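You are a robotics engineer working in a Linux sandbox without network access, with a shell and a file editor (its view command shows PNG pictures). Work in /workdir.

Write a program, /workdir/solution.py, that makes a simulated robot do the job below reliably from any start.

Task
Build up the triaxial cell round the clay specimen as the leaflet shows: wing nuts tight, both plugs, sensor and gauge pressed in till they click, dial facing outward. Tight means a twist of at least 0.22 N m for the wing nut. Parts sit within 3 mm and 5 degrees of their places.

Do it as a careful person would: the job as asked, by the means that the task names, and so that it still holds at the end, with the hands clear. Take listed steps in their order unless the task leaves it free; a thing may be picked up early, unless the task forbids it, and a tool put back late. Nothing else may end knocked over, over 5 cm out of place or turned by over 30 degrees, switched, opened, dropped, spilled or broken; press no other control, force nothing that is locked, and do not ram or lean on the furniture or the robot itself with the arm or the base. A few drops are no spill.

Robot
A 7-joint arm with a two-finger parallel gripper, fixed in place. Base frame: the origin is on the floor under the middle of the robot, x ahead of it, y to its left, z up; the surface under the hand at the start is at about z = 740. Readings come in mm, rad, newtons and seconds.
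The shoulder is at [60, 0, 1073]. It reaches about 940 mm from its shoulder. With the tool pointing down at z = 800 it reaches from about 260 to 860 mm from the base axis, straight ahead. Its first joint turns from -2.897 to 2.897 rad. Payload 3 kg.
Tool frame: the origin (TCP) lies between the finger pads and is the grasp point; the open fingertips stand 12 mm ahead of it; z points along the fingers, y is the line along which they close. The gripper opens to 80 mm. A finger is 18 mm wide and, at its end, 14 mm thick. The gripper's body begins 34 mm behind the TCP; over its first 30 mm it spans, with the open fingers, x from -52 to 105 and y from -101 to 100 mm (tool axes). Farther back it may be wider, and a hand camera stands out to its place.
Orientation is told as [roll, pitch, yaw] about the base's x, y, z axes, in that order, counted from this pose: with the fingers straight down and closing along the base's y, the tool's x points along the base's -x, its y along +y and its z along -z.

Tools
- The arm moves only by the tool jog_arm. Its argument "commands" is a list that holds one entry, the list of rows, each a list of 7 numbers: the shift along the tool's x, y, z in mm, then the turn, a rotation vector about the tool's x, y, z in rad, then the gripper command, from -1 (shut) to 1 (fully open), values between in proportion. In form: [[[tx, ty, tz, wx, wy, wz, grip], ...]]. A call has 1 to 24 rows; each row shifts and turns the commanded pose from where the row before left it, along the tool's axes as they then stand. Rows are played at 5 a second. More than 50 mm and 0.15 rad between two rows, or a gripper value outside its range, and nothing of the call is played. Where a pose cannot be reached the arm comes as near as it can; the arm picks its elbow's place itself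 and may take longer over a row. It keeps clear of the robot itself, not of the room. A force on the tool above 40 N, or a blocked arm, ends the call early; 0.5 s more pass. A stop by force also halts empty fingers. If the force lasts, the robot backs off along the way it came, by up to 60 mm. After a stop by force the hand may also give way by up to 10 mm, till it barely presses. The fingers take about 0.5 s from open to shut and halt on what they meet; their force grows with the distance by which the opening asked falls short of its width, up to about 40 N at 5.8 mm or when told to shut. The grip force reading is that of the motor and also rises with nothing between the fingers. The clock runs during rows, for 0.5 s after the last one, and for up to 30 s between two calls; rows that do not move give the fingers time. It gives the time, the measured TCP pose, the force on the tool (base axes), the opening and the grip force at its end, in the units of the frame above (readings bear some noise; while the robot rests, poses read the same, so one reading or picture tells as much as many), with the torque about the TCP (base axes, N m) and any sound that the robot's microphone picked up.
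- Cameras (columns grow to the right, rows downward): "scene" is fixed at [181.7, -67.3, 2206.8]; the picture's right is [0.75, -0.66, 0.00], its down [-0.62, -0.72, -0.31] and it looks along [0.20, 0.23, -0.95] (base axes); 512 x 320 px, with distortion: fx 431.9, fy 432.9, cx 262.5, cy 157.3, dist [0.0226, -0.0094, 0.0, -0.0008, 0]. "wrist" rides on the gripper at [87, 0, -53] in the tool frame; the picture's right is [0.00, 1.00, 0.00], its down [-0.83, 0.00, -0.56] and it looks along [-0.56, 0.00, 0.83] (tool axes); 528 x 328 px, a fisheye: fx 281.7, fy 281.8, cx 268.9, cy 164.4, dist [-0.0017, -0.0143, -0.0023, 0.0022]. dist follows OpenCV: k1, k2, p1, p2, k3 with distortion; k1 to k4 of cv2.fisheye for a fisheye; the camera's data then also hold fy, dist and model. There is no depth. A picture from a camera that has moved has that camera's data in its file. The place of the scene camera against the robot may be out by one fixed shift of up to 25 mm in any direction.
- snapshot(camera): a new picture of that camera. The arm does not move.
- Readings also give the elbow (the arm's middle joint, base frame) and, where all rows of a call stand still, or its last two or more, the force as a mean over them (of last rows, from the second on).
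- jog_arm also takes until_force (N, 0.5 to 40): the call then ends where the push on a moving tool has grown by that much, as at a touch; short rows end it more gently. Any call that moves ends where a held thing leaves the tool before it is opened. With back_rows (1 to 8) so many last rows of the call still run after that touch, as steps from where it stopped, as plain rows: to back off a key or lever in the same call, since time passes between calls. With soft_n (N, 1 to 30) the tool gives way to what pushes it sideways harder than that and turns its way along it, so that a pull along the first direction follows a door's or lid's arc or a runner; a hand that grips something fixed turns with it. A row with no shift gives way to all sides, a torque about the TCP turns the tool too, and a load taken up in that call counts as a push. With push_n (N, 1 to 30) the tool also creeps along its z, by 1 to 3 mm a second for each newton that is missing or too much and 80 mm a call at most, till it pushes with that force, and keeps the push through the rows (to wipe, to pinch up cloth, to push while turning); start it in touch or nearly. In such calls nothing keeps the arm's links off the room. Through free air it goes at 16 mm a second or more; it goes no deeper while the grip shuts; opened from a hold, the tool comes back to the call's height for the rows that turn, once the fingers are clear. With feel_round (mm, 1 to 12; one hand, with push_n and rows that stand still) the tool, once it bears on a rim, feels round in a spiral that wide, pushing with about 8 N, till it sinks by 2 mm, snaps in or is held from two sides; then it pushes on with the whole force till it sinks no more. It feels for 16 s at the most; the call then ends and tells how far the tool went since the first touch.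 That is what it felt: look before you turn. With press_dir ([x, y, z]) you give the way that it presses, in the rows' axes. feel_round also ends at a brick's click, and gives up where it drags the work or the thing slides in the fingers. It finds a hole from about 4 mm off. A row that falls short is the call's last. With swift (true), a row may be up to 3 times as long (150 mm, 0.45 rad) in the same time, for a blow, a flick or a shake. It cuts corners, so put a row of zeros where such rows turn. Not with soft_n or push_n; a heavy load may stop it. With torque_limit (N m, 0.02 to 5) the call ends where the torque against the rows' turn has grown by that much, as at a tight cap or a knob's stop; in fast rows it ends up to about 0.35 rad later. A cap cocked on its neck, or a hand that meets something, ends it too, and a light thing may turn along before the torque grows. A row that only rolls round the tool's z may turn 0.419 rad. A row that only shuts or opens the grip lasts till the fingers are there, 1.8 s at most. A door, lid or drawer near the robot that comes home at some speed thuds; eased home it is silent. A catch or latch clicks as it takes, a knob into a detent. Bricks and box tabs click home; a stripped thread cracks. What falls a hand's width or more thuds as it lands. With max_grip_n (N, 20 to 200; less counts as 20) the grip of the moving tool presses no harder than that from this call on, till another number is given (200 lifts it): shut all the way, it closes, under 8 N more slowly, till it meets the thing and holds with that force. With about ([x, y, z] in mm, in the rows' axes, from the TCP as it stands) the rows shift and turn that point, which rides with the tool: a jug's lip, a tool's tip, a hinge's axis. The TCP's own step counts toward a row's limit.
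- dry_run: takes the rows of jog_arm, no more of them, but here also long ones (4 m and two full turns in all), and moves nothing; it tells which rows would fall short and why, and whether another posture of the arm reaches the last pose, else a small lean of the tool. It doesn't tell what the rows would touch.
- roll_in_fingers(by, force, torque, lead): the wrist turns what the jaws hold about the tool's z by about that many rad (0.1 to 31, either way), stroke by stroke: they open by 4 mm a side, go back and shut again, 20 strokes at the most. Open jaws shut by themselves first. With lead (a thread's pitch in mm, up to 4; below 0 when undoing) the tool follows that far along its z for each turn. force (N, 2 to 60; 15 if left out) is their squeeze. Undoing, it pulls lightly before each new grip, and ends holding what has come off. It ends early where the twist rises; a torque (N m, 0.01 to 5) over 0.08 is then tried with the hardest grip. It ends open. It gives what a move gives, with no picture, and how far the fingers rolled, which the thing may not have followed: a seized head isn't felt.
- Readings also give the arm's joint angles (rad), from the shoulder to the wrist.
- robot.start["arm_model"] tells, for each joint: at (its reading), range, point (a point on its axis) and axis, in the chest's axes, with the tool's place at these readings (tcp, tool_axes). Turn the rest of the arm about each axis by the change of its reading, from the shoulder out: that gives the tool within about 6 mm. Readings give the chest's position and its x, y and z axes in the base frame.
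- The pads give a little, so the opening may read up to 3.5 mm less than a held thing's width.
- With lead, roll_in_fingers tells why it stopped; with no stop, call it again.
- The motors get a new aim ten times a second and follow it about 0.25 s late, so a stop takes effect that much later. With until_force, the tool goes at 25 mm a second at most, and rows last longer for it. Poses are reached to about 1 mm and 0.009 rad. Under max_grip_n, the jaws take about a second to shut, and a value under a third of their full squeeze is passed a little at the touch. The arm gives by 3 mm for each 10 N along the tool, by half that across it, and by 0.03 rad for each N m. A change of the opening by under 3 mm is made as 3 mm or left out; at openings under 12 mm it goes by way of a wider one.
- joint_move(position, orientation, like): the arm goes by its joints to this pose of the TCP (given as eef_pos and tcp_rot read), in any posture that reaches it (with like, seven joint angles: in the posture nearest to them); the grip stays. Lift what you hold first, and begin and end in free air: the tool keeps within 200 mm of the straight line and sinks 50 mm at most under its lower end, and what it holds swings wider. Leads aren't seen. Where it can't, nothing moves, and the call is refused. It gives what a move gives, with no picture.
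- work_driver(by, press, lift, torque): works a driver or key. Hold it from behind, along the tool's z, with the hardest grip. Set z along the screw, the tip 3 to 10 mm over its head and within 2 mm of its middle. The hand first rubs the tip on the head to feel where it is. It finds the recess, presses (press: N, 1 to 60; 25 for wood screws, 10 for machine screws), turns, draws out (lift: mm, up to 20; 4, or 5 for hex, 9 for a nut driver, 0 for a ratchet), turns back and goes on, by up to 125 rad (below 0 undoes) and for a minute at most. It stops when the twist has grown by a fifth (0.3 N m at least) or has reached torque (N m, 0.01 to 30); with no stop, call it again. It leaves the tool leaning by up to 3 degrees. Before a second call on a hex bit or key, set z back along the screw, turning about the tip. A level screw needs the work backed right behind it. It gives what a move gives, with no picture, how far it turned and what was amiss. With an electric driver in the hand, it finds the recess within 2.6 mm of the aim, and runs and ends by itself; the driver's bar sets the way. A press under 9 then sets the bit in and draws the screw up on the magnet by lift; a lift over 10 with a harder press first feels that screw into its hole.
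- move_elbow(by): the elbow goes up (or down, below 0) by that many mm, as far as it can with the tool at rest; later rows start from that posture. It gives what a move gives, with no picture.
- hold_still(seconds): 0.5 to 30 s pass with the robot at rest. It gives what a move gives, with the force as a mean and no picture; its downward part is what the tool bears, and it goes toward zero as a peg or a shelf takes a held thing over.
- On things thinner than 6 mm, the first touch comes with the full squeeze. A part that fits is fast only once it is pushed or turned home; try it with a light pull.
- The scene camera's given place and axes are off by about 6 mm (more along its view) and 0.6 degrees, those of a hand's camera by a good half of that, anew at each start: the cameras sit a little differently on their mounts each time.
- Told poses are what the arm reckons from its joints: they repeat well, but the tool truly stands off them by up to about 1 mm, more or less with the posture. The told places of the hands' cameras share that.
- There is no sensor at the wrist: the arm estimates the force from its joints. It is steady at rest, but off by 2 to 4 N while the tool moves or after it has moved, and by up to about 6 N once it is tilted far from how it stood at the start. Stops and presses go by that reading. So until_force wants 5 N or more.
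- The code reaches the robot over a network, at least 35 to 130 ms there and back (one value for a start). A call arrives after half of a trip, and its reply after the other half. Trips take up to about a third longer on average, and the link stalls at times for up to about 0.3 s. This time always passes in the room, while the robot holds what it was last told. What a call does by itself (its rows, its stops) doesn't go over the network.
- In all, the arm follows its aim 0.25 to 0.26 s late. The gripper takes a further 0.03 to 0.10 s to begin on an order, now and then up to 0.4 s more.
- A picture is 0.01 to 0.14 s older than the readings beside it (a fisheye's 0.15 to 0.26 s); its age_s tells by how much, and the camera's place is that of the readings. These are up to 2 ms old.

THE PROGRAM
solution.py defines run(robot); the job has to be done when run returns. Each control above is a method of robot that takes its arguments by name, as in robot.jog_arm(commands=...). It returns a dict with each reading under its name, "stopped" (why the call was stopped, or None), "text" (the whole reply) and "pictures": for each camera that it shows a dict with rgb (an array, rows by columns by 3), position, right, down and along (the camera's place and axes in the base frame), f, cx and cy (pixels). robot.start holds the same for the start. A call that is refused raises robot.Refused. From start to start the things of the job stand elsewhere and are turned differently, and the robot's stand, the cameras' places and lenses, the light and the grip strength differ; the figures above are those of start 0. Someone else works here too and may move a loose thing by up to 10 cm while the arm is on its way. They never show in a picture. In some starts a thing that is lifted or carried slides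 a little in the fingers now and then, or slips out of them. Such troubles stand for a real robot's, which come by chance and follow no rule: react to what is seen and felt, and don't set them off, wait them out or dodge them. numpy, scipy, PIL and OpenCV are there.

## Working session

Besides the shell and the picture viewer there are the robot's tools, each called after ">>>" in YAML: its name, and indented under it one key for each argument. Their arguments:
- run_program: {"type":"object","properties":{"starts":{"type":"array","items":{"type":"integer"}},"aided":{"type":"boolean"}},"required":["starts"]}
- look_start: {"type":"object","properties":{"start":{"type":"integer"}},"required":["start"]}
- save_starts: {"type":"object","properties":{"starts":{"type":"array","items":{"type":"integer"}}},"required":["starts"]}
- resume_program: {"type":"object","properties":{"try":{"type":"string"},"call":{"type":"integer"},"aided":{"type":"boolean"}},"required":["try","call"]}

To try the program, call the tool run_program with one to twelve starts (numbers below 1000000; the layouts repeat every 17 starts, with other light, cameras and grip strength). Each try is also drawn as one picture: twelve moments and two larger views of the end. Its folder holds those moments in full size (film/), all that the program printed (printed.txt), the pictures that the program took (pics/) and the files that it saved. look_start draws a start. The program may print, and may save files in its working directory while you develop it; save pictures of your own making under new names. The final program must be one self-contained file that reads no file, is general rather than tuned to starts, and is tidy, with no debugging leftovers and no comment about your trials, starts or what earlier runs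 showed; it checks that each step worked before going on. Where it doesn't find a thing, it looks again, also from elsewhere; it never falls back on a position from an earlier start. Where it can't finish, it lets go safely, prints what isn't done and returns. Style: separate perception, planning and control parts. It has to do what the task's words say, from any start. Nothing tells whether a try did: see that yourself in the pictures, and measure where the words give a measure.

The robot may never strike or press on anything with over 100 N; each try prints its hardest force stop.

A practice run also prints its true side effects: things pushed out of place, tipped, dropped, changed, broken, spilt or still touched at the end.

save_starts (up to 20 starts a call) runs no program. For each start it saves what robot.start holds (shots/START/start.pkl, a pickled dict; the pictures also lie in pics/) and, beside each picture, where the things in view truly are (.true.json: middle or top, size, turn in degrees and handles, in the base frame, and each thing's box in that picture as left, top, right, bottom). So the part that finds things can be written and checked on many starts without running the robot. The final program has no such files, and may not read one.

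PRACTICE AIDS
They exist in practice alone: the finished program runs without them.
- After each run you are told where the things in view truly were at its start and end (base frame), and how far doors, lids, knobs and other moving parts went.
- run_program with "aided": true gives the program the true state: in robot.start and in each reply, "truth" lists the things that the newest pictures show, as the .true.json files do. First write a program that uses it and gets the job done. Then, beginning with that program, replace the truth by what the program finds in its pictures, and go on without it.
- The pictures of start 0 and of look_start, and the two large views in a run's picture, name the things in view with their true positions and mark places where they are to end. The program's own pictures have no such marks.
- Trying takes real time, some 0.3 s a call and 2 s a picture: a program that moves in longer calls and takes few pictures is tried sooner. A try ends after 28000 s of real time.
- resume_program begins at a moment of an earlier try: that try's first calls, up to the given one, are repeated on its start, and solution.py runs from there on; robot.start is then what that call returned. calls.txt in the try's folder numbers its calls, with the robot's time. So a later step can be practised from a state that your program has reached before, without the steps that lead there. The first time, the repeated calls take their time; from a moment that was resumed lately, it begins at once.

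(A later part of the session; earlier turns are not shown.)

>>> run_program:
  starts: [137,140,152,167,1020,1027,1034,1025]
  aided: true

```text
start 137: the program ran to its end; ended at 2461 s after 1462 calls; force stops 0; side effects: none; picture: runs/050_start137/film.png
truly, at the start (base frame, mm): cell base middle [585.0, 388.0, 837.0], turned -46.0 degrees; red sealing ring middle [256.0, 430.0, 759.0], turned -46.0 degrees; porous disc middle [141.0, 500.0, 760.0], turned -46.0 degrees; clay specimen middle [799.0, 7.0, 778.0], turned 127.0 degrees; porous disc middle [193.0, 549.0, 760.0], turned -46.0 degrees; brass loading cap middle [599.0, 139.0, 750.0], turned -41.0 degrees; clear cell wall middle [415.0, 505.0, 812.0], turned -53.0 degrees; blue cell head middle [446.0, 680.0, 763.0], turned -140.0 degrees; loading ram middle [834.0, -61.0, 778.0], turned -92.0 degrees; wing nut middle [554.0, 88.0, 749.0], turned 138.0 degrees; wing nut middle [899.0, -44.0, 749.0], turned 83.0 degrees; wing nut middle [703.0, -11.0, 749.0], turned -159.0 degrees; wing nut middle [521.0, 222.0, 749.0], turned -115.0 degrees; yellow vent plug middle [734.0, -57.0, 748.0], turned 26.0 degrees; blue pressure sensor middle [699.0, 291.0, 751.0], turned 81.0 degrees; pressure gauge middle [462.0, 234.0, 751.0], turned -177.0 degrees
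truly, at the end (base frame, mm): cell base middle [585.0, 388.0, 837.0], turned -46.0 degrees; red sealing ring middle [603.0, 406.0, 764.0], turned -48.0 degrees; clear cell wall middle [603.0, 407.0, 839.0], turned -69.0 degrees; blue cell head middle [604.0, 406.0, 929.0], turned -47.0 degrees; loading ram middle [604.0, 407.0, 947.0], turned -18.0 degrees; wing nut middle [605.0, 481.0, 936.0], turned -175.0 degrees; wing nut middle [602.0, 331.0, 936.0], turned -170.0 degrees; wing nut middle [529.0, 408.0, 936.0], turned 75.0 degrees; wing nut middle [679.0, 404.0, 936.0], turned -62.0 degrees; yellow vent plug middle [577.0, 381.0, 929.0], turned -101.0 degrees; blue pressure sensor middle [482.0, 366.0, 798.0], turned 115.0 degrees; pressure gauge middle [520.0, 326.0, 806.0], turned -46.0 degrees; red blanking plug middle [558.0, 286.0, 785.0], turned -113.0 degrees; ribbed parts board middle [219.0, 470.0, 748.0], turned -46.0 degrees; ball holder middle [670.0, 111.0, 748.0], turned -45.0 degrees
undone [] calls 1462 pics 171 cpu 338 mb 337 t 2461.4

start 140: the program ran to its end; ended at 2437 s after 1448 calls; force stops 1, the hardest at 40 N; side effects: none; picture: runs/050_start140/film.png
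truly, at the start (base frame, mm): cell base middle [474.0, 356.0, 837.0], turned 104.0 degrees; red sealing ring middle [218.0, 411.0, 759.0], turned -46.0 degrees; porous disc middle [102.0, 479.0, 760.0], turned -46.0 degrees; clay specimen middle [704.0, 282.0, 778.0], turned -156.0 degrees; porous disc middle [153.0, 529.0, 760.0], turned -46.0 degrees; brass loading cap middle [360.0, 199.0, 750.0], turned 19.0 degrees; steel ball middle [713.0, -88.0, 747.0], turned 140.0 degrees; clear cell wall middle [331.0, 518.0, 812.0], turned -52.0 degrees; blue cell head middle [363.0, 715.0, 763.0], turned 23.0 degrees; loading ram middle [909.0, 44.0, 778.0], turned 177.0 degrees; wing nut middle [550.0, 79.0, 749.0], turned 105.0 degrees; wing nut middle [538.0, 182.0, 749.0], turned -141.0 degrees; wing nut middle [815.0, -67.0, 749.0], turned -1.0 degrees; wing nut middle [855.0, 76.0, 749.0], turned 121.0 degrees; yellow vent plug middle [453.0, 53.0, 748.0], turned -174.0 degrees; blue pressure sensor middle [745.0, 153.0, 751.0], turned 125.0 degrees
truly, at the end (base frame, mm): cell base middle [474.0, 356.0, 837.0], turned 103.0 degrees; red sealing ring middle [448.0, 350.0, 764.0], turned -33.0 degrees; clay specimen middle [449.0, 351.0, 835.0], turned -157.0 degrees; porous disc middle [449.0, 351.0, 793.0], turned -63.0 degrees; clear cell wall middle [448.0, 351.0, 839.0], turned -67.0 degrees; blue cell head middle [449.0, 350.0, 929.0], turned 103.0 degrees; loading ram middle [448.0, 350.0, 947.0], turned 45.0 degrees; wing nut middle [512.0, 311.0, 936.0], turned 0.0 degrees; wing nut middle [488.0, 414.0, 936.0], turned -25.0 degrees; wing nut middle [385.0, 390.0, 936.0], turned -32.0 degrees; wing nut middle [409.0, 286.0, 936.0], turned 162.0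 degrees; yellow vent plug middle [485.0, 359.0, 929.0], turned 42.0 degrees; blue pressure sensor middle [574.0, 324.0, 798.0], turned -65.0 degrees; pressure gauge middle [561.0, 377.0, 806.0], turned 103.0 degrees; red blanking plug middle [549.0, 431.0, 785.0], turned 0.0 degrees; drilled parts block middle [682.0, 152.0, 752.0], turned -45.0 degrees
350 wall is not where it was; undone [] calls 1448 pics 176 cpu 359 mb 343 t 2437.0

start 152: the program ran to its end; ended at 2373 s after 1356 calls; force stops 1, the hardest at 40 N; side effects: none; picture: runs/050_start152/film.png
truly, at the start (base frame, mm): cell base middle [460.0, -106.0, 837.0], turned -90.0 degrees; red sealing ring middle [440.0, 81.0, 759.0], turned -102.0 degrees; porous disc middle [433.0, 216.0, 760.0], turned -102.0 degrees; clay specimen middle [420.0, -421.0, 778.0], turned 178.0 degrees; porous disc middle [503.0, 201.0, 760.0], turned -102.0 degrees; brass loading cap middle [670.0, -312.0, 750.0], turned 134.0 degrees; steel ball middle [614.0, -131.0, 747.0], turned 66.0 degrees; clear cell wall middle [671.0, 19.0, 812.0], turned -78.0 degrees; blue cell head middle [656.0, 381.0, 763.0], turned 154.0 degrees; loading ram middle [362.0, -382.0, 778.0], turned 145.0 degrees; wing nut middle [466.0, -251.0, 749.0], turned -97.0 degrees; wing nut middle [366.0, -503.0, 749.0], turned 165.0 degrees; wing nut middle [434.0, -570.0, 749.0], turned 146.0 degrees; wing nut middle [405.0, -251.0, 749.0], turned -56.0 degrees; yellow vent plug middle [407.0, -329.0, 748.0], turned -166.0 degrees; blue pressure sensor middle [512.0, -485.0, 751.0], turned -111.0 degrees
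truly, at the end (base frame, mm): cell base middle [460.0, -106.0, 837.0], turned -90.0 degrees; red sealing ring middle [487.0, -105.0, 764.0], turned 138.0 degrees; clear cell wall middle [486.0, -105.0, 839.0], turned 152.0 degrees; blue cell head middle [486.0, -106.0, 929.0], turned -90.0 degrees; loading ram middle [486.0, -105.0, 947.0], turned 37.0 degrees; wing nut middle [433.0, -159.0, 936.0], turned -54.0 degrees; wing nut middle [433.0, -53.0, 936.0], turned 17.0 degrees; wing nut middle [539.0, -159.0, 936.0], turned -96.0 degrees; wing nut middle [539.0, -53.0, 936.0], turned -73.0 degrees; yellow vent plug middle [449.0, -105.0, 929.0], turned -116.0 degrees; blue pressure sensor middle [370.0, -51.0, 798.0], turned 71.0 degrees; pressure gauge middle [370.0, -106.0, 806.0], turned -90.0 degrees; red blanking plug middle [370.0, -161.0, 785.0], turned -89.0 degrees; ribbed parts board middle [452.0, 135.0, 748.0], turned -102.0 degrees; ball holder middle [452.0, -345.0, 748.0], turned -90.0 degrees
undone [] calls 1356 pics 163 cpu 317 mb 349 t 2372.8

start 167: the program ran to its end; ended at 2748 s after 1562 calls; force stops 0; side effects: none; picture: runs/050_start167/film.png
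truly, at the start (base frame, mm): cell base middle [592.0, 213.0, 837.0], turned -37.0 degrees; red sealing ring middle [320.0, 302.0, 759.0], turned -45.0 degrees; porous disc middle [203.0, 368.0, 760.0], turned -45.0 degrees; clay specimen middle [890.0, 173.0, 778.0], turned -136.0 degrees; porous disc middle [254.0, 419.0, 760.0], turned -45.0 degrees; brass loading cap middle [520.0, 49.0, 750.0], turned -96.0 degrees; steel ball middle [556.0, -27.0, 747.0], turned -38.0 degrees; clear cell wall middle [487.0, 400.0, 812.0], turned 73.0 degrees; blue cell head middle [311.0, 584.0, 763.0], turned 93.0 degrees; loading ram middle [770.0, 167.0, 778.0], turned 156.0 degrees; wing nut middle [440.0, 102.0, 749.0], turned -37.0 degrees; wing nut middle [685.0, -84.0, 749.0], turned 130.0 degrees; wing nut middle [847.0, -140.0, 749.0], turned 54.0 degrees; wing nut middle [733.0, -152.0, 749.0], turned 121.0 degrees; yellow vent plug middle [609.0, 33.0, 748.0], turned -137.0 degrees; blue pressure sensor middle [929.0, 4.0, 751.0], turned -30.0 degrees
truly, at the end (base frame, mm): cell base middle [591.0, 213.0, 837.0], turned -37.0 degrees; red sealing ring middle [606.0, 234.0, 764.0], turned 8.0 degrees; clay specimen middle [607.0, 233.0, 835.0], turned 66.0 degrees; clear cell wall middle [607.0, 233.0, 839.0], turned 52.0 degrees; blue cell head middle [607.0, 235.0, 929.0], turned -37.0 degrees; loading ram middle [608.0, 235.0, 947.0], turned -152.0 degrees; wing nut middle [533.0, 224.0, 936.0], turned -114.0 degrees; wing nut middle [597.0, 308.0, 936.0], turned -171.0 degrees; wing nut middle [681.0, 244.0, 936.0], turned 147.0 degrees; wing nut middle [617.0, 160.0, 936.0], turned -177.0 degrees; yellow vent plug middle [585.0, 205.0, 929.0], turned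 -166.0 degrees; blue pressure sensor middle [493.0, 175.0, 798.0], turned -70.0 degrees; pressure gauge middle [537.0, 142.0, 806.0], turned -36.0 degrees; red blanking plug middle [581.0, 108.0, 785.0], turned -106.0 degrees; ribbed parts board middle [281.0, 341.0, 748.0], turned -45.0 degrees; ball holder middle [705.0, 5.0, 748.0], turned -45.0 degrees
1500 ipped out of the fingers; undone [] calls 1562 pics 193 cpu 405 mb 361 t 2747.9

start 1020: the program ran to its end; ended at 3280 s after 2197 calls; force stops 6, the hardest at 57 N; side effects: cell cap was dropped, not set down; cell sensor was dropped, not set down; cell wall was dropped, not set down; cell gauge was dropped, not set down; picture: runs/050_start1020/film.png
truly, at the start (base frame, mm): cell base middle [525.0, 409.0, 837.0], turned -48.0 degrees; red sealing ring middle [258.0, 420.0, 759.0], turned -30.0 degrees; porous disc middle [128.0, 454.0, 760.0], turned -30.0 degrees; clay specimen middle [702.0, 251.0, 778.0], turned 102.0 degrees; porous disc middle [163.0, 516.0, 760.0], turned -30.0 degrees; brass loading cap middle [358.0, 318.0, 750.0], turned -173.0 degrees; steel ball middle [513.0, 168.0, 747.0], turned -83.0 degrees; clear cell wall middle [420.0, 577.0, 812.0], turned -26.0 degrees; blue cell head middle [232.0, 705.0, 763.0], turned -21.0 degrees; loading ram middle [298.0, 259.0, 778.0], turned 156.0 degrees; wing nut middle [481.0, 99.0, 749.0], turned 35.0 degrees; wing nut middle [878.0, 74.0, 749.0], turned -13.0 degrees; wing nut middle [758.0, -42.0, 749.0], turned 4.0 degrees; wing nut middle [801.0, 122.0, 749.0], turned -176.0 degrees; yellow vent plug middle [362.0, 158.0, 748.0], turned -82.0 degrees; blue pressure sensor middle [579.0, 265.0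, 751.0], turned -142.0 degrees
truly, at the end (base frame, mm): cell base middle [525.0, 409.0, 837.0], turned -48.0 degrees; red sealing ring middle [544.0, 426.0, 765.0], turned -114.0 degrees; porous disc middle [544.0, 426.0, 793.0], turned -14.0 degrees; clay specimen middle [545.0, 426.0, 835.0], turned 147.0 degrees; porous disc middle [544.0, 425.0, 876.0], turned -108.0 degrees; brass loading cap middle [544.0, 425.0, 890.0], turned 81.0 degrees; steel ball middle [544.0, 425.0, 903.0], turned -99.0 degrees; clear cell wall middle [417.0, 717.0, 792.0], turned -121.0 degrees; blue cell head middle [232.0, 706.0, 763.0], turned -21.0 degrees; loading ram middle [298.0, 259.0, 778.0], turned 156.0 degrees; wing nut middle [481.0, 99.0, 749.0], turned 35.0 degrees; wing nut middle [878.0, 74.0, 749.0], turned -13.0 degrees; wing nut middle [758.0, -42.0, 749.0], turned 4.0 degrees; wing nut middle [801.0, 122.0, 749.0], turned -176.0 degrees; yellow vent plug middle [362.0, 158.0, 748.0], turned -82.0 degrees; blue pressure sensor middle [475.0, 326.0, 773.0], turned 150.0 degrees
D ring D disc 324 ipped out of the fingers; D specimen D cap W cap D wall 1245 ll is nowhere to be seen; FAILED cell wall; 1312 the arm did not arrive; 1333 the arm did not arrive; 1381 the arm did not arrive; 1410  fingers at the red plug; D red plug W red plug 1540 the arm did not arrive; D gauge 1652 the arm did not arrive; 1726 the arm did not arrive; D sensor W sensor 2193 or is nowhere to be seen; FAILED sensor; undone ['cell wall'] calls 2197 pics 448 cpu 855 mb 371 t 3279.7

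start 1027: the program ran to its end; ended at 4303 s after 3459 calls; force stops 0; side effects: cell ball on the floor; picture: runs/050_start1027/film.png
truly, at the start (base frame, mm): cell base middle [404.0, 307.0, 837.0], turned 149.0 degrees; red sealing ring middle [184.0, 473.0, 759.0], turned -44.0 degrees; porous disc middle [66.0, 538.0, 760.0], turned -44.0 degrees; clay specimen middle [696.0, -93.0, 778.0], turned 138.0 degrees; porous disc middle [116.0, 590.0, 760.0], turned -44.0 degrees; brass loading cap middle [573.0, 383.0, 750.0], turned 159.0 degrees; clear cell wall middle [347.0, 559.0, 812.0], turned -70.0 degrees; blue cell head middle [403.0, 738.0, 763.0], turned 125.0 degrees; loading ram middle [644.0, 459.0, 778.0], turned -43.0 degrees; wing nut middle [695.0, 311.0, 749.0], turned -136.0 degrees; wing nut middle [516.0, 75.0, 749.0], turned 42.0 degrees; wing nut middle [634.0, 68.0, 749.0], turned 45.0 degrees; wing nut middle [587.0, 32.0, 749.0], turned 120.0 degrees; yellow vent plug middle [860.0, 42.0, 748.0], turned -131.0 degrees; blue pressure sensor middle [838.0, 89.0, 751.0], turned -139.0 degrees; pressure gauge middle [723.0, 16.0, 751.0], turned -90.0 degrees
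truly, at the end (base frame, mm): cell base middle [405.0, 307.0, 837.0], turned 148.0 degrees; red sealing ring middle [302.0, 400.0, 742.0], turned -68.0 degrees; porous disc middle [391.0, 285.0, 793.0], turned -79.0 degrees; clay specimen middle [393.0, 285.0, 835.0], turned 21.0 degrees; porous disc middle [390.0, 285.0, 876.0], turned -46.0 degrees; brass loading cap middle [391.0, 285.0, 890.0], turned 67.0 degrees; clear cell wall middle [638.0, 574.0, 792.0], turned -169.0 degrees; blue cell head middle [403.0, 738.0, 763.0], turned 125.0 degrees; loading ram middle [644.0, 459.0, 778.0], turned -43.0 degrees; wing nut middle [695.0, 311.0, 749.0], turned -136.0 degrees; wing nut middle [516.0, 75.0, 749.0], turned 42.0 degrees; wing nut middle [634.0, 68.0, 749.0], turned 45.0 degrees; wing nut middle [587.0, 32.0, 749.0], turned 120.0 degrees; blue pressure sensor middle [838.0, 89.0, 751.0], turned -139.0 degrees; pressure gauge middle [723.0, 16.0, 751.0], turned -90.0 degrees; red blanking plug middle [545.0, 138.0, 750.0], turned -143.0 degrees
D ring 189 ers did not get the ring; 234 ers did not get the ring; 282 ers did not get the ring; W ring 364 ers did not get the ring; 410 ers did not get the ring; 718 ers did not get the ring; W ring 1142 ng is nowhere to be seen; FAILED sealing ring; D disc 1206 ers did not get the disc; 1394 gers did not get the cap; D cap D ball W ball 1895 ll is nowhere to be seen; FAILED ball; D wall 2202 ers did not get the wall; 2278 ers did not get the wall; W wall 2616 ers did not get the wall; W wall 2988 ers did not get the wall; 3034 ers did not get the wall; 3071 wall is not where it was; W wall 3362 wall is not where it was; 3408 ers did not get the wall; W wall KeyError('time cap')
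undone ['sealing ring'] calls 3459 pics 783 cpu 766 mb 409 t 4302.5

start 1034: the program ran to its end; ended at 2569 s after 1740 calls; force stops 2, the hardest at 44 N; side effects: cell sensor on the floor; picture: runs/050_start1034/film.png
truly, at the start (base frame, mm): cell base middle [592.0, 213.0, 837.0], turned -37.0 degrees; red sealing ring middle [320.0, 302.0, 759.0], turned -45.0 degrees; porous disc middle [203.0, 368.0, 760.0], turned -45.0 degrees; clay specimen middle [890.0, 172.0, 778.0], turned -136.0 degrees; porous disc middle [254.0, 419.0, 760.0], turned -45.0 degrees; brass loading cap middle [520.0, 49.0, 750.0], turned -96.0 degrees; steel ball middle [556.0, -28.0, 747.0], turned -38.0 degrees; clear cell wall middle [488.0, 400.0, 812.0], turned 73.0 degrees; blue cell head middle [311.0, 584.0, 763.0], turned 93.0 degrees; loading ram middle [771.0, 167.0, 778.0], turned 156.0 degrees; wing nut middle [440.0, 102.0, 749.0], turned -37.0 degrees; wing nut middle [685.0, -84.0, 749.0], turned 130.0 degrees; wing nut middle [847.0, -140.0, 749.0], turned 54.0 degrees; wing nut middle [733.0, -152.0, 749.0], turned 121.0 degrees; yellow vent plug middle [609.0, 33.0, 748.0], turned -137.0 degrees; blue pressure sensor middle [929.0, 4.0, 751.0], turned -30.0 degrees
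truly, at the end (base frame, mm): cell base middle [592.0, 213.0, 837.0], turned -37.0 degrees; red sealing ring middle [608.0, 234.0, 764.0], turned 53.0 degrees; porous disc middle [608.0, 234.0, 876.0], turned -67.0 degrees; clay specimen middle [608.0, 234.0, 835.0], turned -130.0 degrees; porous disc middle [607.0, 234.0, 793.0], turned -5.0 degrees; brass loading cap middle [608.0, 235.0, 890.0], turned -153.0 degrees; steel ball middle [608.0, 235.0, 903.0], turned -15.0 degrees; clear cell wall middle [608.0, 235.0, 839.0], turned 52.0 degrees; blue cell head middle [465.0, 266.0, 771.0], turned -107.0 degrees; loading ram middle [771.0, 167.0, 778.0], turned 156.0 degrees; wing nut middle [440.0, 102.0, 749.0], turned -37.0 degrees; wing nut middle [685.0, -84.0, 749.0], turned 130.0 degrees; wing nut middle [847.0, -140.0, 749.0], turned 54.0 degrees; wing nut middle [733.0, -152.0, 749.0], turned 121.0 degrees; yellow vent plug middle [625.0, 15.0, 748.0], turned -47.0 degrees; pressure gauge middle [785.0, 49.0, 791.0], turned 180.0 degrees
D disc 360 ipped out of the fingers; D cap D head 653 LEANT 860 ad is nowhere to be seen; FAILED cell head; D red plug D gauge W gauge 1387 ge is nowhere to be seen; FAILED gauge; D sensor 1736 or is nowhere to be seen; FAILED sensor; undone ['cell head'] calls 1740 pics 359 cpu 875 mb 366 t 2568.7

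start 1025: the program ran to its end; ended at 3228 s after 2404 calls; force stops 0; side effects: cell ball on the floor; picture: runs/050_start1025/film.png
truly, at the start (base frame, mm): cell base middle [564.0, 379.0, 837.0], turned -47.0 degrees; red sealing ring middle [294.0, 409.0, 759.0], turned -41.0 degrees; porous disc middle [173.0, 468.0, 760.0], turned -41.0 degrees; clay specimen middle [718.0, -42.0, 778.0], turned 5.0 degrees; porous disc middle [220.0, 522.0, 760.0], turned -41.0 degrees; brass loading cap middle [897.0, 126.0, 750.0], turned -97.0 degrees; steel ball middle [459.0, 166.0, 747.0], turned 160.0 degrees; clear cell wall middle [469.0, 611.0, 812.0], turned -132.0 degrees; blue cell head middle [249.0, 699.0, 763.0], turned 162.0 degrees; loading ram middle [731.0, 316.0, 778.0], turned -88.0 degrees; wing nut middle [797.0, -78.0, 749.0], turned -64.0 degrees; wing nut middle [389.0, 276.0, 749.0], turned 43.0 degrees; wing nut middle [442.0, 245.0, 749.0], turned 4.0 degrees; wing nut middle [896.0, -26.0, 749.0], turned -100.0 degrees; yellow vent plug middle [658.0, 164.0, 748.0], turned 22.0 degrees; blue pressure sensor middle [673.0, -88.0, 751.0], turned -149.0 degrees
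truly, at the end (base frame, mm): cell base middle [563.0, 379.0, 837.0], turned -47.0 degrees; red sealing ring middle [582.0, 396.0, 764.0], turned -118.0 degrees; porous disc middle [582.0, 397.0, 793.0], turned -13.0 degrees; clay specimen middle [583.0, 397.0, 835.0], turned 37.0 degrees; porous disc middle [582.0, 397.0, 876.0], turned 170.0 degrees; brass loading cap middle [583.0, 397.0, 890.0], turned 126.0 degrees; clear cell wall middle [583.0, 397.0, 839.0], turned -165.0 degrees; blue cell head middle [543.0, 669.0, 763.0], turned 59.0 degrees; loading ram middle [731.0, 316.0, 778.0], turned -88.0 degrees; wing nut middle [797.0, -78.0, 749.0], turned -64.0 degrees; wing nut middle [389.0, 276.0, 749.0], turned 43.0 degrees; wing nut middle [442.0, 245.0, 749.0], turned 4.0 degrees; wing nut middle [896.0, -26.0, 749.0], turned -100.0 degrees; yellow vent plug middle [658.0, 164.0, 748.0], turned 22.0 degrees; blue pressure sensor middle [460.0, 358.0, 798.0], turned -22.0 degrees; pressure gauge middle [497.0, 318.0, 806.0], turned -47.0 degrees
D specimen D disc D ball 500 ball is not where it was; 535 ball is not where it was; 571 ball is not where it was; W ball 649 ball is not where it was; 684 ball is not where it was; 773 ball is not where it was; W ball 851 ball is not where it was; W ball 1233 ers did not get the ball; 1293 ball is not where it was; W ball 1417 ball is not where it was; W ball W ball W ball 1739 ball could not be fitted; FAILED ball; D head W head 2127 ad is nowhere to be seen; FAILED cell head; D red plug D sensor undone ['ball'] calls 2404 pics 518 cpu 776 mb 432 t 3227.5
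```

```bash
cd /workdir && ls && wc -l src/* && ls runs | tail -20
```

```text
dev
pics
runs
shots
solution.py
src
src_047
src_048
src_049
src_ctx10
src_ctx12
src_ctx13
src_ctx7
src_ctx8
src_ctx9
src_pre_wrap
start0
    13 src/s00_header.py
   339 src/s10_geometry.py
   160 src/s20_parts.py
    45 src/s25_hand.py
   145 src/s30_picture.py
   294 src/s32_fit.py
   213 src/s34_search.py
   222 src/s36_bench.py
   170 src/s40_arm.py
   126 src/s42_route.py
   161 src/s50_holds.py
   276 src/s52_plan.py
   145 src/s60_control.py
   169 src/s62_scout.py
   295 src/s64_fitter.py
   254 src/s66_job.py
  3027 total
047_start2016
047_start2019
048_start136
048_start139
048_start142
048_start143
048_start148
048_start149
048_start150
048_start3001
048_start3009
049_start143
050_start1020
050_start1025
050_start1027
050_start1034
050_start137
050_start140
050_start152
050_start167
```

```bash
cd /workdir && cat src/s66_job.py src/s62_scout.py
```

```text
# ============================================================================
# Control, 4: the job
# ============================================================================

TRIES, AWKWARD = 36, 11.0


class Job(Fitter):
    """Works through the leaflet's steps, checks each of them, and sets right what went amiss."""

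    def __init__(self, robot):
        super().__init__(robot)
        self.seats, self.tight, self.misses = leaflet_seats(), False, 0

    def planner(self, part):
        return Planner(self.space(part), self.bench, part)

    def carry(self, part, transfer):
        """Tries one transfer. Tells whether it was made; if not, the hand is empty and clear again."""
        self.misses += 2
        try:
            try:
                if not self.pick(part, transfer):
                    self.misses -= 1
                    return False
                self.misses = 0
                self.place(transfer.stand, transfer.end, transfer.end_opening)
                part.merit += 1
                return True
            except (Missing, Slipped):
                raise
            except Trouble:
                part.shunned.append(transfer.start @ transfer.hold.pose)
                place = (transfer.end if self.arm.load else part.pose)[:3, 3]
                if self.arm.load:
                    self.put_back(transfer.start_opening)
                    self.bench.traces += [(None, place)] * (transfer.stand.host is None)
                self.rise()
                self.look_round(place)
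        except Missing:
            self.find_again(part)
        except Slipped:
            self.arm.load = None
            if transfer.stand.way == "press" and self.arm.clicked:
                part.pose, part.racked = transfer.end, False
                self.rise()
                return True
            self.find_again(part, self.arm.pose[:3, 3])
        return False

    def find_again(self, part, place=None):
        self.bench.lose(part, place)
        self.rise()
        self.seek_lost(self.bench.traces[-1])

    def set_aside(self, part):
        """Moves a part to an open place on the bench. Tells whether there is a way to do that."""
        for _ in range(4):
            transfer = self.planner(part).first_transfer()
            if transfer is None:
                return False
            if self.carry(part, transfer) or part not in self.bench.things:
                break
        return True

    def clear_the_way(self):
        """Moves aside, while it is easier, the parts that the growing cell would crowd."""
        for part in [thing for thing in self.bench.things if thing.kind in (*RACKED, "nut")]:
            later = Planner(Space(self.kinematics, foreseen(self.bench, self.seats, part)), self.bench, part).access()
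            if later > AWKWARD and part in self.bench.things and self.planner(part).access() < later - 3:
                self.set_aside(part)

    def work_loose(self, part):
        """Shoves a part that resists being taken to a better place, unless it would topple or roll. Finds it anew."""
        self.misses = 0
        if part.racked or part.bottom > TABLE_Z + 30:
            return
        self.bench.doubts.append(part.middle)
        stroke = part.summit[2] < part.bottom + 52 and part.kind != "ball" and self.planner(part).shove()
        if stroke:
            with contextlib.suppress(Trouble):
                self.shove(*stroke)
        self.find_again(part)

    def find(self, kind):
        """A loose part of this kind, or None.

        One that shows nowhere may lie under a part that is propped up, or so oddly that it takes a shove to know it.
        """
        if not self.bench.loose(kind):
            for part in [thing for thing in self.bench.things if thing.leaning]:
                self.bench.traces.append((kind, np.r_[part.middle[:2], TABLE_Z]))
                self.set_aside(part)
        if not (self.bench.loose(kind) or self.seek(kind)) and self.riddle:
            self.bench.things.append(self.riddle)
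            self.work_loose(self.riddle)
        return self.bench.loose(kind)

    def advance(self, part, seat):
        """Does the next thing that brings a part nearer to its seat. Tells whether it is there now."""
        if self.misses > 4:
            self.work_loose(part)
            return False
        goal = goal_of(seat, self.bench)
        transfer = self.planner(part).first_transfer(goal)
        if transfer:
            return self.carry(part, transfer) and transfer.stand is goal
        if not any(map(self.set_aside, blockers(self.kinematics, self.bench, part))):
            self.misses += 3
            self.look_round(part.middle)
        return False

    def fit(self, seat):
        """Brings a part to its seat. One that is nowhere to be seen may have fallen into place by itself."""
        slack, self.misses, self.arm.heard = 1.6, 0, ""
        for _ in range(TRIES):
            part = found = self.find(seat.kind)
            if not found:
                part = Thing(seat.kind, seat.pose(self.bench))
                self.bench.things.append(part)
                self.look_at([part.pose[:3, 3]])
            if not found or self.advance(part, seat):
                if self.check(seat, part, slack):
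                    part.fitted, seat.part = True, part
                    return
                slack += 0.4
            if not self.bench.loose(seat.kind) and not found:
                raise Trouble(f"the {seat.name} is nowhere to be seen")
        raise Trouble(f"the {seat.name} could not be fitted")

    def check(self, seat, part, slack):
        """Whether the part sits. Where the check itself goes amiss, the cell is looked at anew."""
        for _ in range(3):
            with contextlib.suppress(Trouble):
                return self.sits(seat, part, slack)
            self.rise()
            part.fitted = True
            self.look_round(part.middle)
            part.fitted = False
        raise Trouble(f"the {seat.name} could not be checked")

    def sits(self, seat, part, slack):
        """Checks a part that has just been let go on its seat, and finishes what is left to do on it."""
        bench = self.bench
        if part.kind == "wall":
            bench.confirm(bench.one("base"), [self.look()])
        if part.kind in ("ring", "ball", "wall"):
            part.pose = seat.pose(bench)
        if part.kind == "ring":
            self.press_ring_down()
        if part.kind == "ball":
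            return self.feel_height(apply(part.pose, 7 * UP)) > -5 or bench.lose(part)
        if part.kind == "wall":
            rim = apply(part.pose, 49.5 * circle(4) + WALL_HEIGHT * UP)
            return self.stands_right(part, min(rim, key=self.kinematics.radius))
        if part.kind in ("head", "ram"):
            return self.stands_right(part, part.summit)
        if part.kind == "nut":
            with contextlib.suppress(Missing):
                return self.run_down(part)
            self.rise()
            return bench.lose(part)
        if seat.way == "press":
            return self.pressed_home(part)
        pictures = [self.look()]
        if not bench.confirm(bench.one("base"), pictures) or not bench.confirm(part, pictures):
            return bench.lose(part)
        return gap(part.pose, seat.pose(bench))[0] < slack + 1.5 * (part.kind == "ring")

    def stands_right(self, part, point):
        """Feels whether a point on the part's top is at its height. A part that stands too high is pressed on once."""
        height = self.feel_height(point)
        if height > 3:
            height = self.feel_height(point, 12.0)
        if height < -3:
            return self.bench.lose(part)
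        part.pose = raised(part.pose, height)
        return height <= 3

    def press_ring_down(self):
        """The ring may hang on the boss. Open fingers that come down to the boss's top, both ways across, free it."""
        for angle, force in ((0.0, 12.0), (0.25, 12.0), (-0.25, 20.0)):
            over = self.bench.one("base").pose @ shift(z=BOSS_TOP + TIP_AHEAD) @ turn_z(angle)
            pairs = [[over @ way @ spin @ FINGERS_DOWN for spin in HALF_TURNS] for way in (LEVEL, turn_z(math.pi / 2))]
            if max(self.pat(easiest(self.space(), pair, 80), 80, force) for pair in pairs) < 2.5:
                return
        raise Trouble("the ring does not go down round the boss")

    def pressed_home(self, part):
        """A push fit that has not clicked yet is pressed on its top."""
        if not self.arm.clicked and self.feel_height(part.summit, 36.0) < -5:
            return self.bench.lose(part)
        return self.arm.clicked

    def tighten(self):
        """Tightens the nuts crosswise. One may ease the others, so it goes round till none of them goes on."""
        nuts, steady = [seat.part for seat in self.seats if seat.kind == "nut"], 0
        for _ in range(24):
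            try:
                steady = steady + 1 if self.tighten_nut(nuts[0]) < 2 * RUN_UP else 1
                nuts.append(nuts.pop(0))
            except Trouble:
                steady = 0
                self.rise()
                self.look_round(nuts[0].middle)
            if steady == len(nuts):
                self.tight = True
                return
        raise Trouble("the nuts do not get tight")

    def work_through(self):
        for seat in [seat for seat in self.seats if not seat.part]:
            if seat.kind in ("wall", "head"):
                self.clear_the_way()
            if seat.kind == "vent plug" and not self.tight:
                self.tighten()
            self.fit(seat)

    def build(self):
        """Does the job. Where it gets stuck, it takes a fresh look at the whole bench and goes on once more."""
        self.survey()
        with contextlib.suppress(Trouble):
            self.work_through()
            return
        self.withdraw()
        self.bench.doubts.clear()
        for turn_aside in (-0.6, 0.6, 0.0):
            self.look_round(apply(turn_z(turn_aside), self.bench.one("base").middle))
        self.work_through()

    def withdraw(self):
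        """Sets down whatever the hand still holds, and takes the hand up and away."""
        with contextlib.suppress(Trouble):
            if self.arm.load:
                self.put_back(self.arm.width - 10)
        with contextlib.suppress(Trouble):
            if self.arm.load:
                self.lower(raised(self.arm.aim, TABLE_Z - self.arm.aim[2, 3]))
                self.let_go(self.arm.width - 10)
        with contextlib.suppress(Trouble):
            self.rise()
            self.arm.follow([raised(self.arm.aim, 60)])

    def undone(self):
        return [seat.name for seat in self.seats if not seat.part] + ["tightening the nuts"] * (not self.tight)


def run(robot):
    job = Job(robot)
    try:
        job.build()
    except (Trouble, robot.Refused) as trouble:
        print(f"Stopped: {trouble}. Not done: {', '.join(job.undone())}.")
    job.withdraw()
# ============================================================================
# Control, 2: travelling over the bench and looking at it
# ============================================================================

class Scout:
    """Takes the hand from place to place, takes pictures and keeps the belief about the bench up to date."""

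    def __init__(self, robot):
        self.arm, self.kinematics = Arm(robot), Kinematics(robot.start)
        self.bench = Bench(Camera(robot.start["pictures"]["wrist"], self.arm.pose))
        self.grasp, self.riddle = np.eye(4), None

    def space(self, without=None):
        """The room round the hand. It keeps higher than anything that is not found yet.

        The empty hand also keeps over whatever someone may move meanwhile. A load is carried low, lest it fall far.
        """
        things = [thing for thing in self.bench.things if thing not in (self.arm.load, without)]
        loose = [thing.kind for thing in things
                 if not thing.fitted and thing.kind not in FURNISHINGS and not self.arm.load]
        heights = [float(np.ptp(SHAPES[kind].skin[:, 2])) for kind in loose + self.bench.missing()]
        least = 28.0 if self.arm.load else 80.0
        return Space(self.kinematics, things, max([least] + heights), 35.0 * bool(self.bench.missing()))

    def carried(self):
        load = [apply(inverse(self.grasp), self.arm.load.shape.skin)] if self.arm.load else []
        return np.vstack([finger_points(self.arm.width)] + load)

    def lift_elbow(self, space):
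        """Brings the elbow up again. Left to itself, it drifts sideways and down."""
        way, rise = elbow_swing(space, self.arm.joints, self.arm.aim)
        if way > 40 and rise < 80:
            if rise:
                self.arm.move(raised(self.arm.aim, rise))
            with contextlib.suppress(self.arm.robot.Refused):
                self.arm.call("move_elbow", by=300)

    def travel(self, goal, work=None):
        """Goes to the goal, or as far down to it as the arm has room, by a way that the robot says it can follow."""
        space, arm = self.space(), self.arm
        like = self.kinematics.reach([goal if work is None else work])[0][0]
        for remedy in (None, lambda: self.lift_elbow(space), lambda: self.ease(space, goal)):
            if remedy:
                remedy()
            for route in routes(space, arm.joints, arm.aim, goal, like, self.carried(), bool(arm.load)):
                if arm.can_follow(route):
                    with contextlib.suppress(Unreachable):
                        arm.move(*route)
                        return
                    break
        raise Unreachable("there is no way there")

    def hover(self, tool):
        """Goes to the travelling height over a pose, in a posture that leaves the arm room on its way down to it."""
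        space, arm = self.space(), self.arm
        over = raised(tool, space.cruise_lack([tool], self.carried())[0])
        self.travel(over, tool)
        if not (arm.load and suits(space, arm.joints, tool)):
            self.lift_elbow(space)
        if not suits(space, arm.joints, tool):
            high = raised(arm.aim, 60)
            arm.move(high)
            arm.take_posture(high, self.kinematics.solve([high], self.kinematics.reach([tool])[0])[0][0])
        if gap(arm.aim, over)[0] > 3:
            arm.move(over)

    def ease(self, space, goal):
        """Goes high over the bench and takes up the posture there that suits the goal."""
        azimuth = self.kinematics.azimuth(self.arm.aim[:3, 3])
        top = self.kinematics.around(azimuth, 480, TABLE_Z + 500)
        ways = list(ways_up(space, self.arm.aim, top, self.carried()))
        self.arm.follow(next(filter(self.arm.can_follow, ways), ways[-1]))
        if self.arm.pose[2, 3] < top[2] - 60:
            raise Trouble("the arm cannot rise")
        high = frame(top) @ turn_z(azimuth - self.kinematics.azimuth(goal[:3, 3])) @ frame(axes=goal[:3, :3])
        self.arm.take_posture(high, self.kinematics.reach([high])[0][0])

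    def look(self):
        self.arm.rest()
        rgb = self.arm.robot.snapshot(camera="wrist")["pictures"]["wrist"]["rgb"]
        load = Thing(self.arm.load.kind, self.arm.pose @ inverse(self.grasp)) if self.arm.load else None
        return Picture(self.bench.camera, rgb, self.arm.pose, self.arm.width, load)

    def look_from(self, views):
        """Pictures from those of the views that the arm can get to."""
        pictures = []
        for view in views:
            with contextlib.suppress(Trouble):
                self.travel(view)
                pictures.append(self.look())
        return pictures

    def look_at(self, spots, side=0.0):
        space = self.space()
        views = [close_view(space, stop, side) for stop in tour(spots, self.arm.aim[:3, 3])]
        return self.look_from([view for view in views if view is not None])

    def survey(self):
        """Calibrates the camera and finds all things: first from high up, then from close by."""
        bench, kinematics = self.bench, self.kinematics
        pictures = self.look_from(ring_of_views(kinematics, np.radians(range(90, 9, -20)), 380, -0.2))
        fingers = pictures[-1:]
        for opening in (50, 22):
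            self.arm.set_fingers(opening)
            fingers.append(self.look())
        self.arm.set_fingers(80)
        bench.calibrate_by_fingers(fingers)
        pictures += self.look_from(ring_of_views(kinematics, np.radians(range(-10, -71, -20)), 380, -0.2))
        bench.find(["base"], pictures, kinematics.shoulder, 850)
        middle = kinematics.azimuth(bench.one("base").middle) if bench.things else 0.0
        sweep = np.radians(range(-53, 60, 15) if bench.things else range(-90, 91, 15))
        pictures += self.look_from(ring_of_views(kinematics, middle + sweep, 590, 0.0))
        bench.things.clear()
        bench.find(["base"], pictures, kinematics.shoulder, 850)
        if not bench.things:
            raise Trouble("the cell's base is nowhere to be seen")
        bench.calibrate_by_base(fingers, pictures)
        centre = bench.one("base").pose[:3, 3]
        bench.find(bench.missing(), pictures, centre, 700)
        small = [thing for thing in bench.things if thing.kind not in FURNISHINGS]
        small += [thing for merit, thing in search(["nut"], pictures, bench.things, centre, 700)[:2] if merit > 0.05]
        pictures += self.look_at([np.r_[thing.middle[:2], TABLE_Z] for thing in small])
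        bench.calibrate_by_all(fingers, pictures)
        bench.things = [thing for thing in bench.things if thing.kind in FURNISHINGS]
        bench.find(bench.missing(), pictures, centre, 700)
        bench.footprint = [Thing(thing.kind, thing.pose) for thing in bench.things]

    def seek_round(self, kind, spots, centre, reach):
        """Looks down on the spots, and then closely at whatever may be a thing of this kind. Gives it, or None.

        The likeliest suspect on the bare bench is kept in mind as a riddle.
        """
        bench = self.bench
        self.arm.set_fingers(80)
        pictures = self.look_at([spot for spot in spots if 240 < self.kinematics.radius(spot) < 950])
        bench.review(pictures, centre, 0.6 * reach)
        suspects = bench.suspects(kind, pictures, centre, reach)
        self.riddle = next((thing for merit, thing in suspects if merit > 0.06 and thing.bottom < TABLE_Z + 5), None)
        places = [thing.middle for merit, thing in suspects if merit > 0.03]
        apart = [spot for k, spot in enumerate(places) if all(math.dist(spot, other) > 25 for other in places[:k])]
        for spot in apart[:3]:
            close = [picture for side in (-0.9, 0.0, 0.9) for picture in self.look_at([spot], side)]
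            if thing := bench.adopt(kind, close, spot):
                return thing
        return None

    def seek_lost(self, trace):
        kind, place = trace
        thing = self.seek_round(kind, place + 75 * circle(4), place, 190)
        if thing:
            self.bench.traces = [other for other in self.bench.traces if other is not trace]
        return thing

    def seek(self, kind):
        """Looks for a missing thing where one was lost, and then all over the bench. Gives it, or None."""
        for trace in [trace for trace in self.bench.traces[::-1] if trace[0] == kind]:
            if thing := self.seek_lost(trace):
                return thing
        grid = np.mgrid[-60:1000:130, -1000:1000:130, TABLE_Z:TABLE_Z + 1].reshape(3, -1).T
        return self.seek_round(kind, grid[outside(self.bench.footprint, grid) < 130], self.kinematics.shoulder, 950)

    def look_round(self, place):
        """Finds out anew what stands round a place, from high enough to be clear of a cell that has been moved."""
        self.arm.set_fingers(80)
        azimuths = self.kinematics.azimuth(place) + np.array([-0.25, 0.0, 0.25])
        radius = np.clip(self.kinematics.radius(place), 400, 620)
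        pictures = self.look_from(ring_of_views(self.kinematics, azimuths, radius, 0.0))
        self.bench.review(pictures, place, 100)
        self.bench.find(self.bench.missing(), pictures, place, 220)
```

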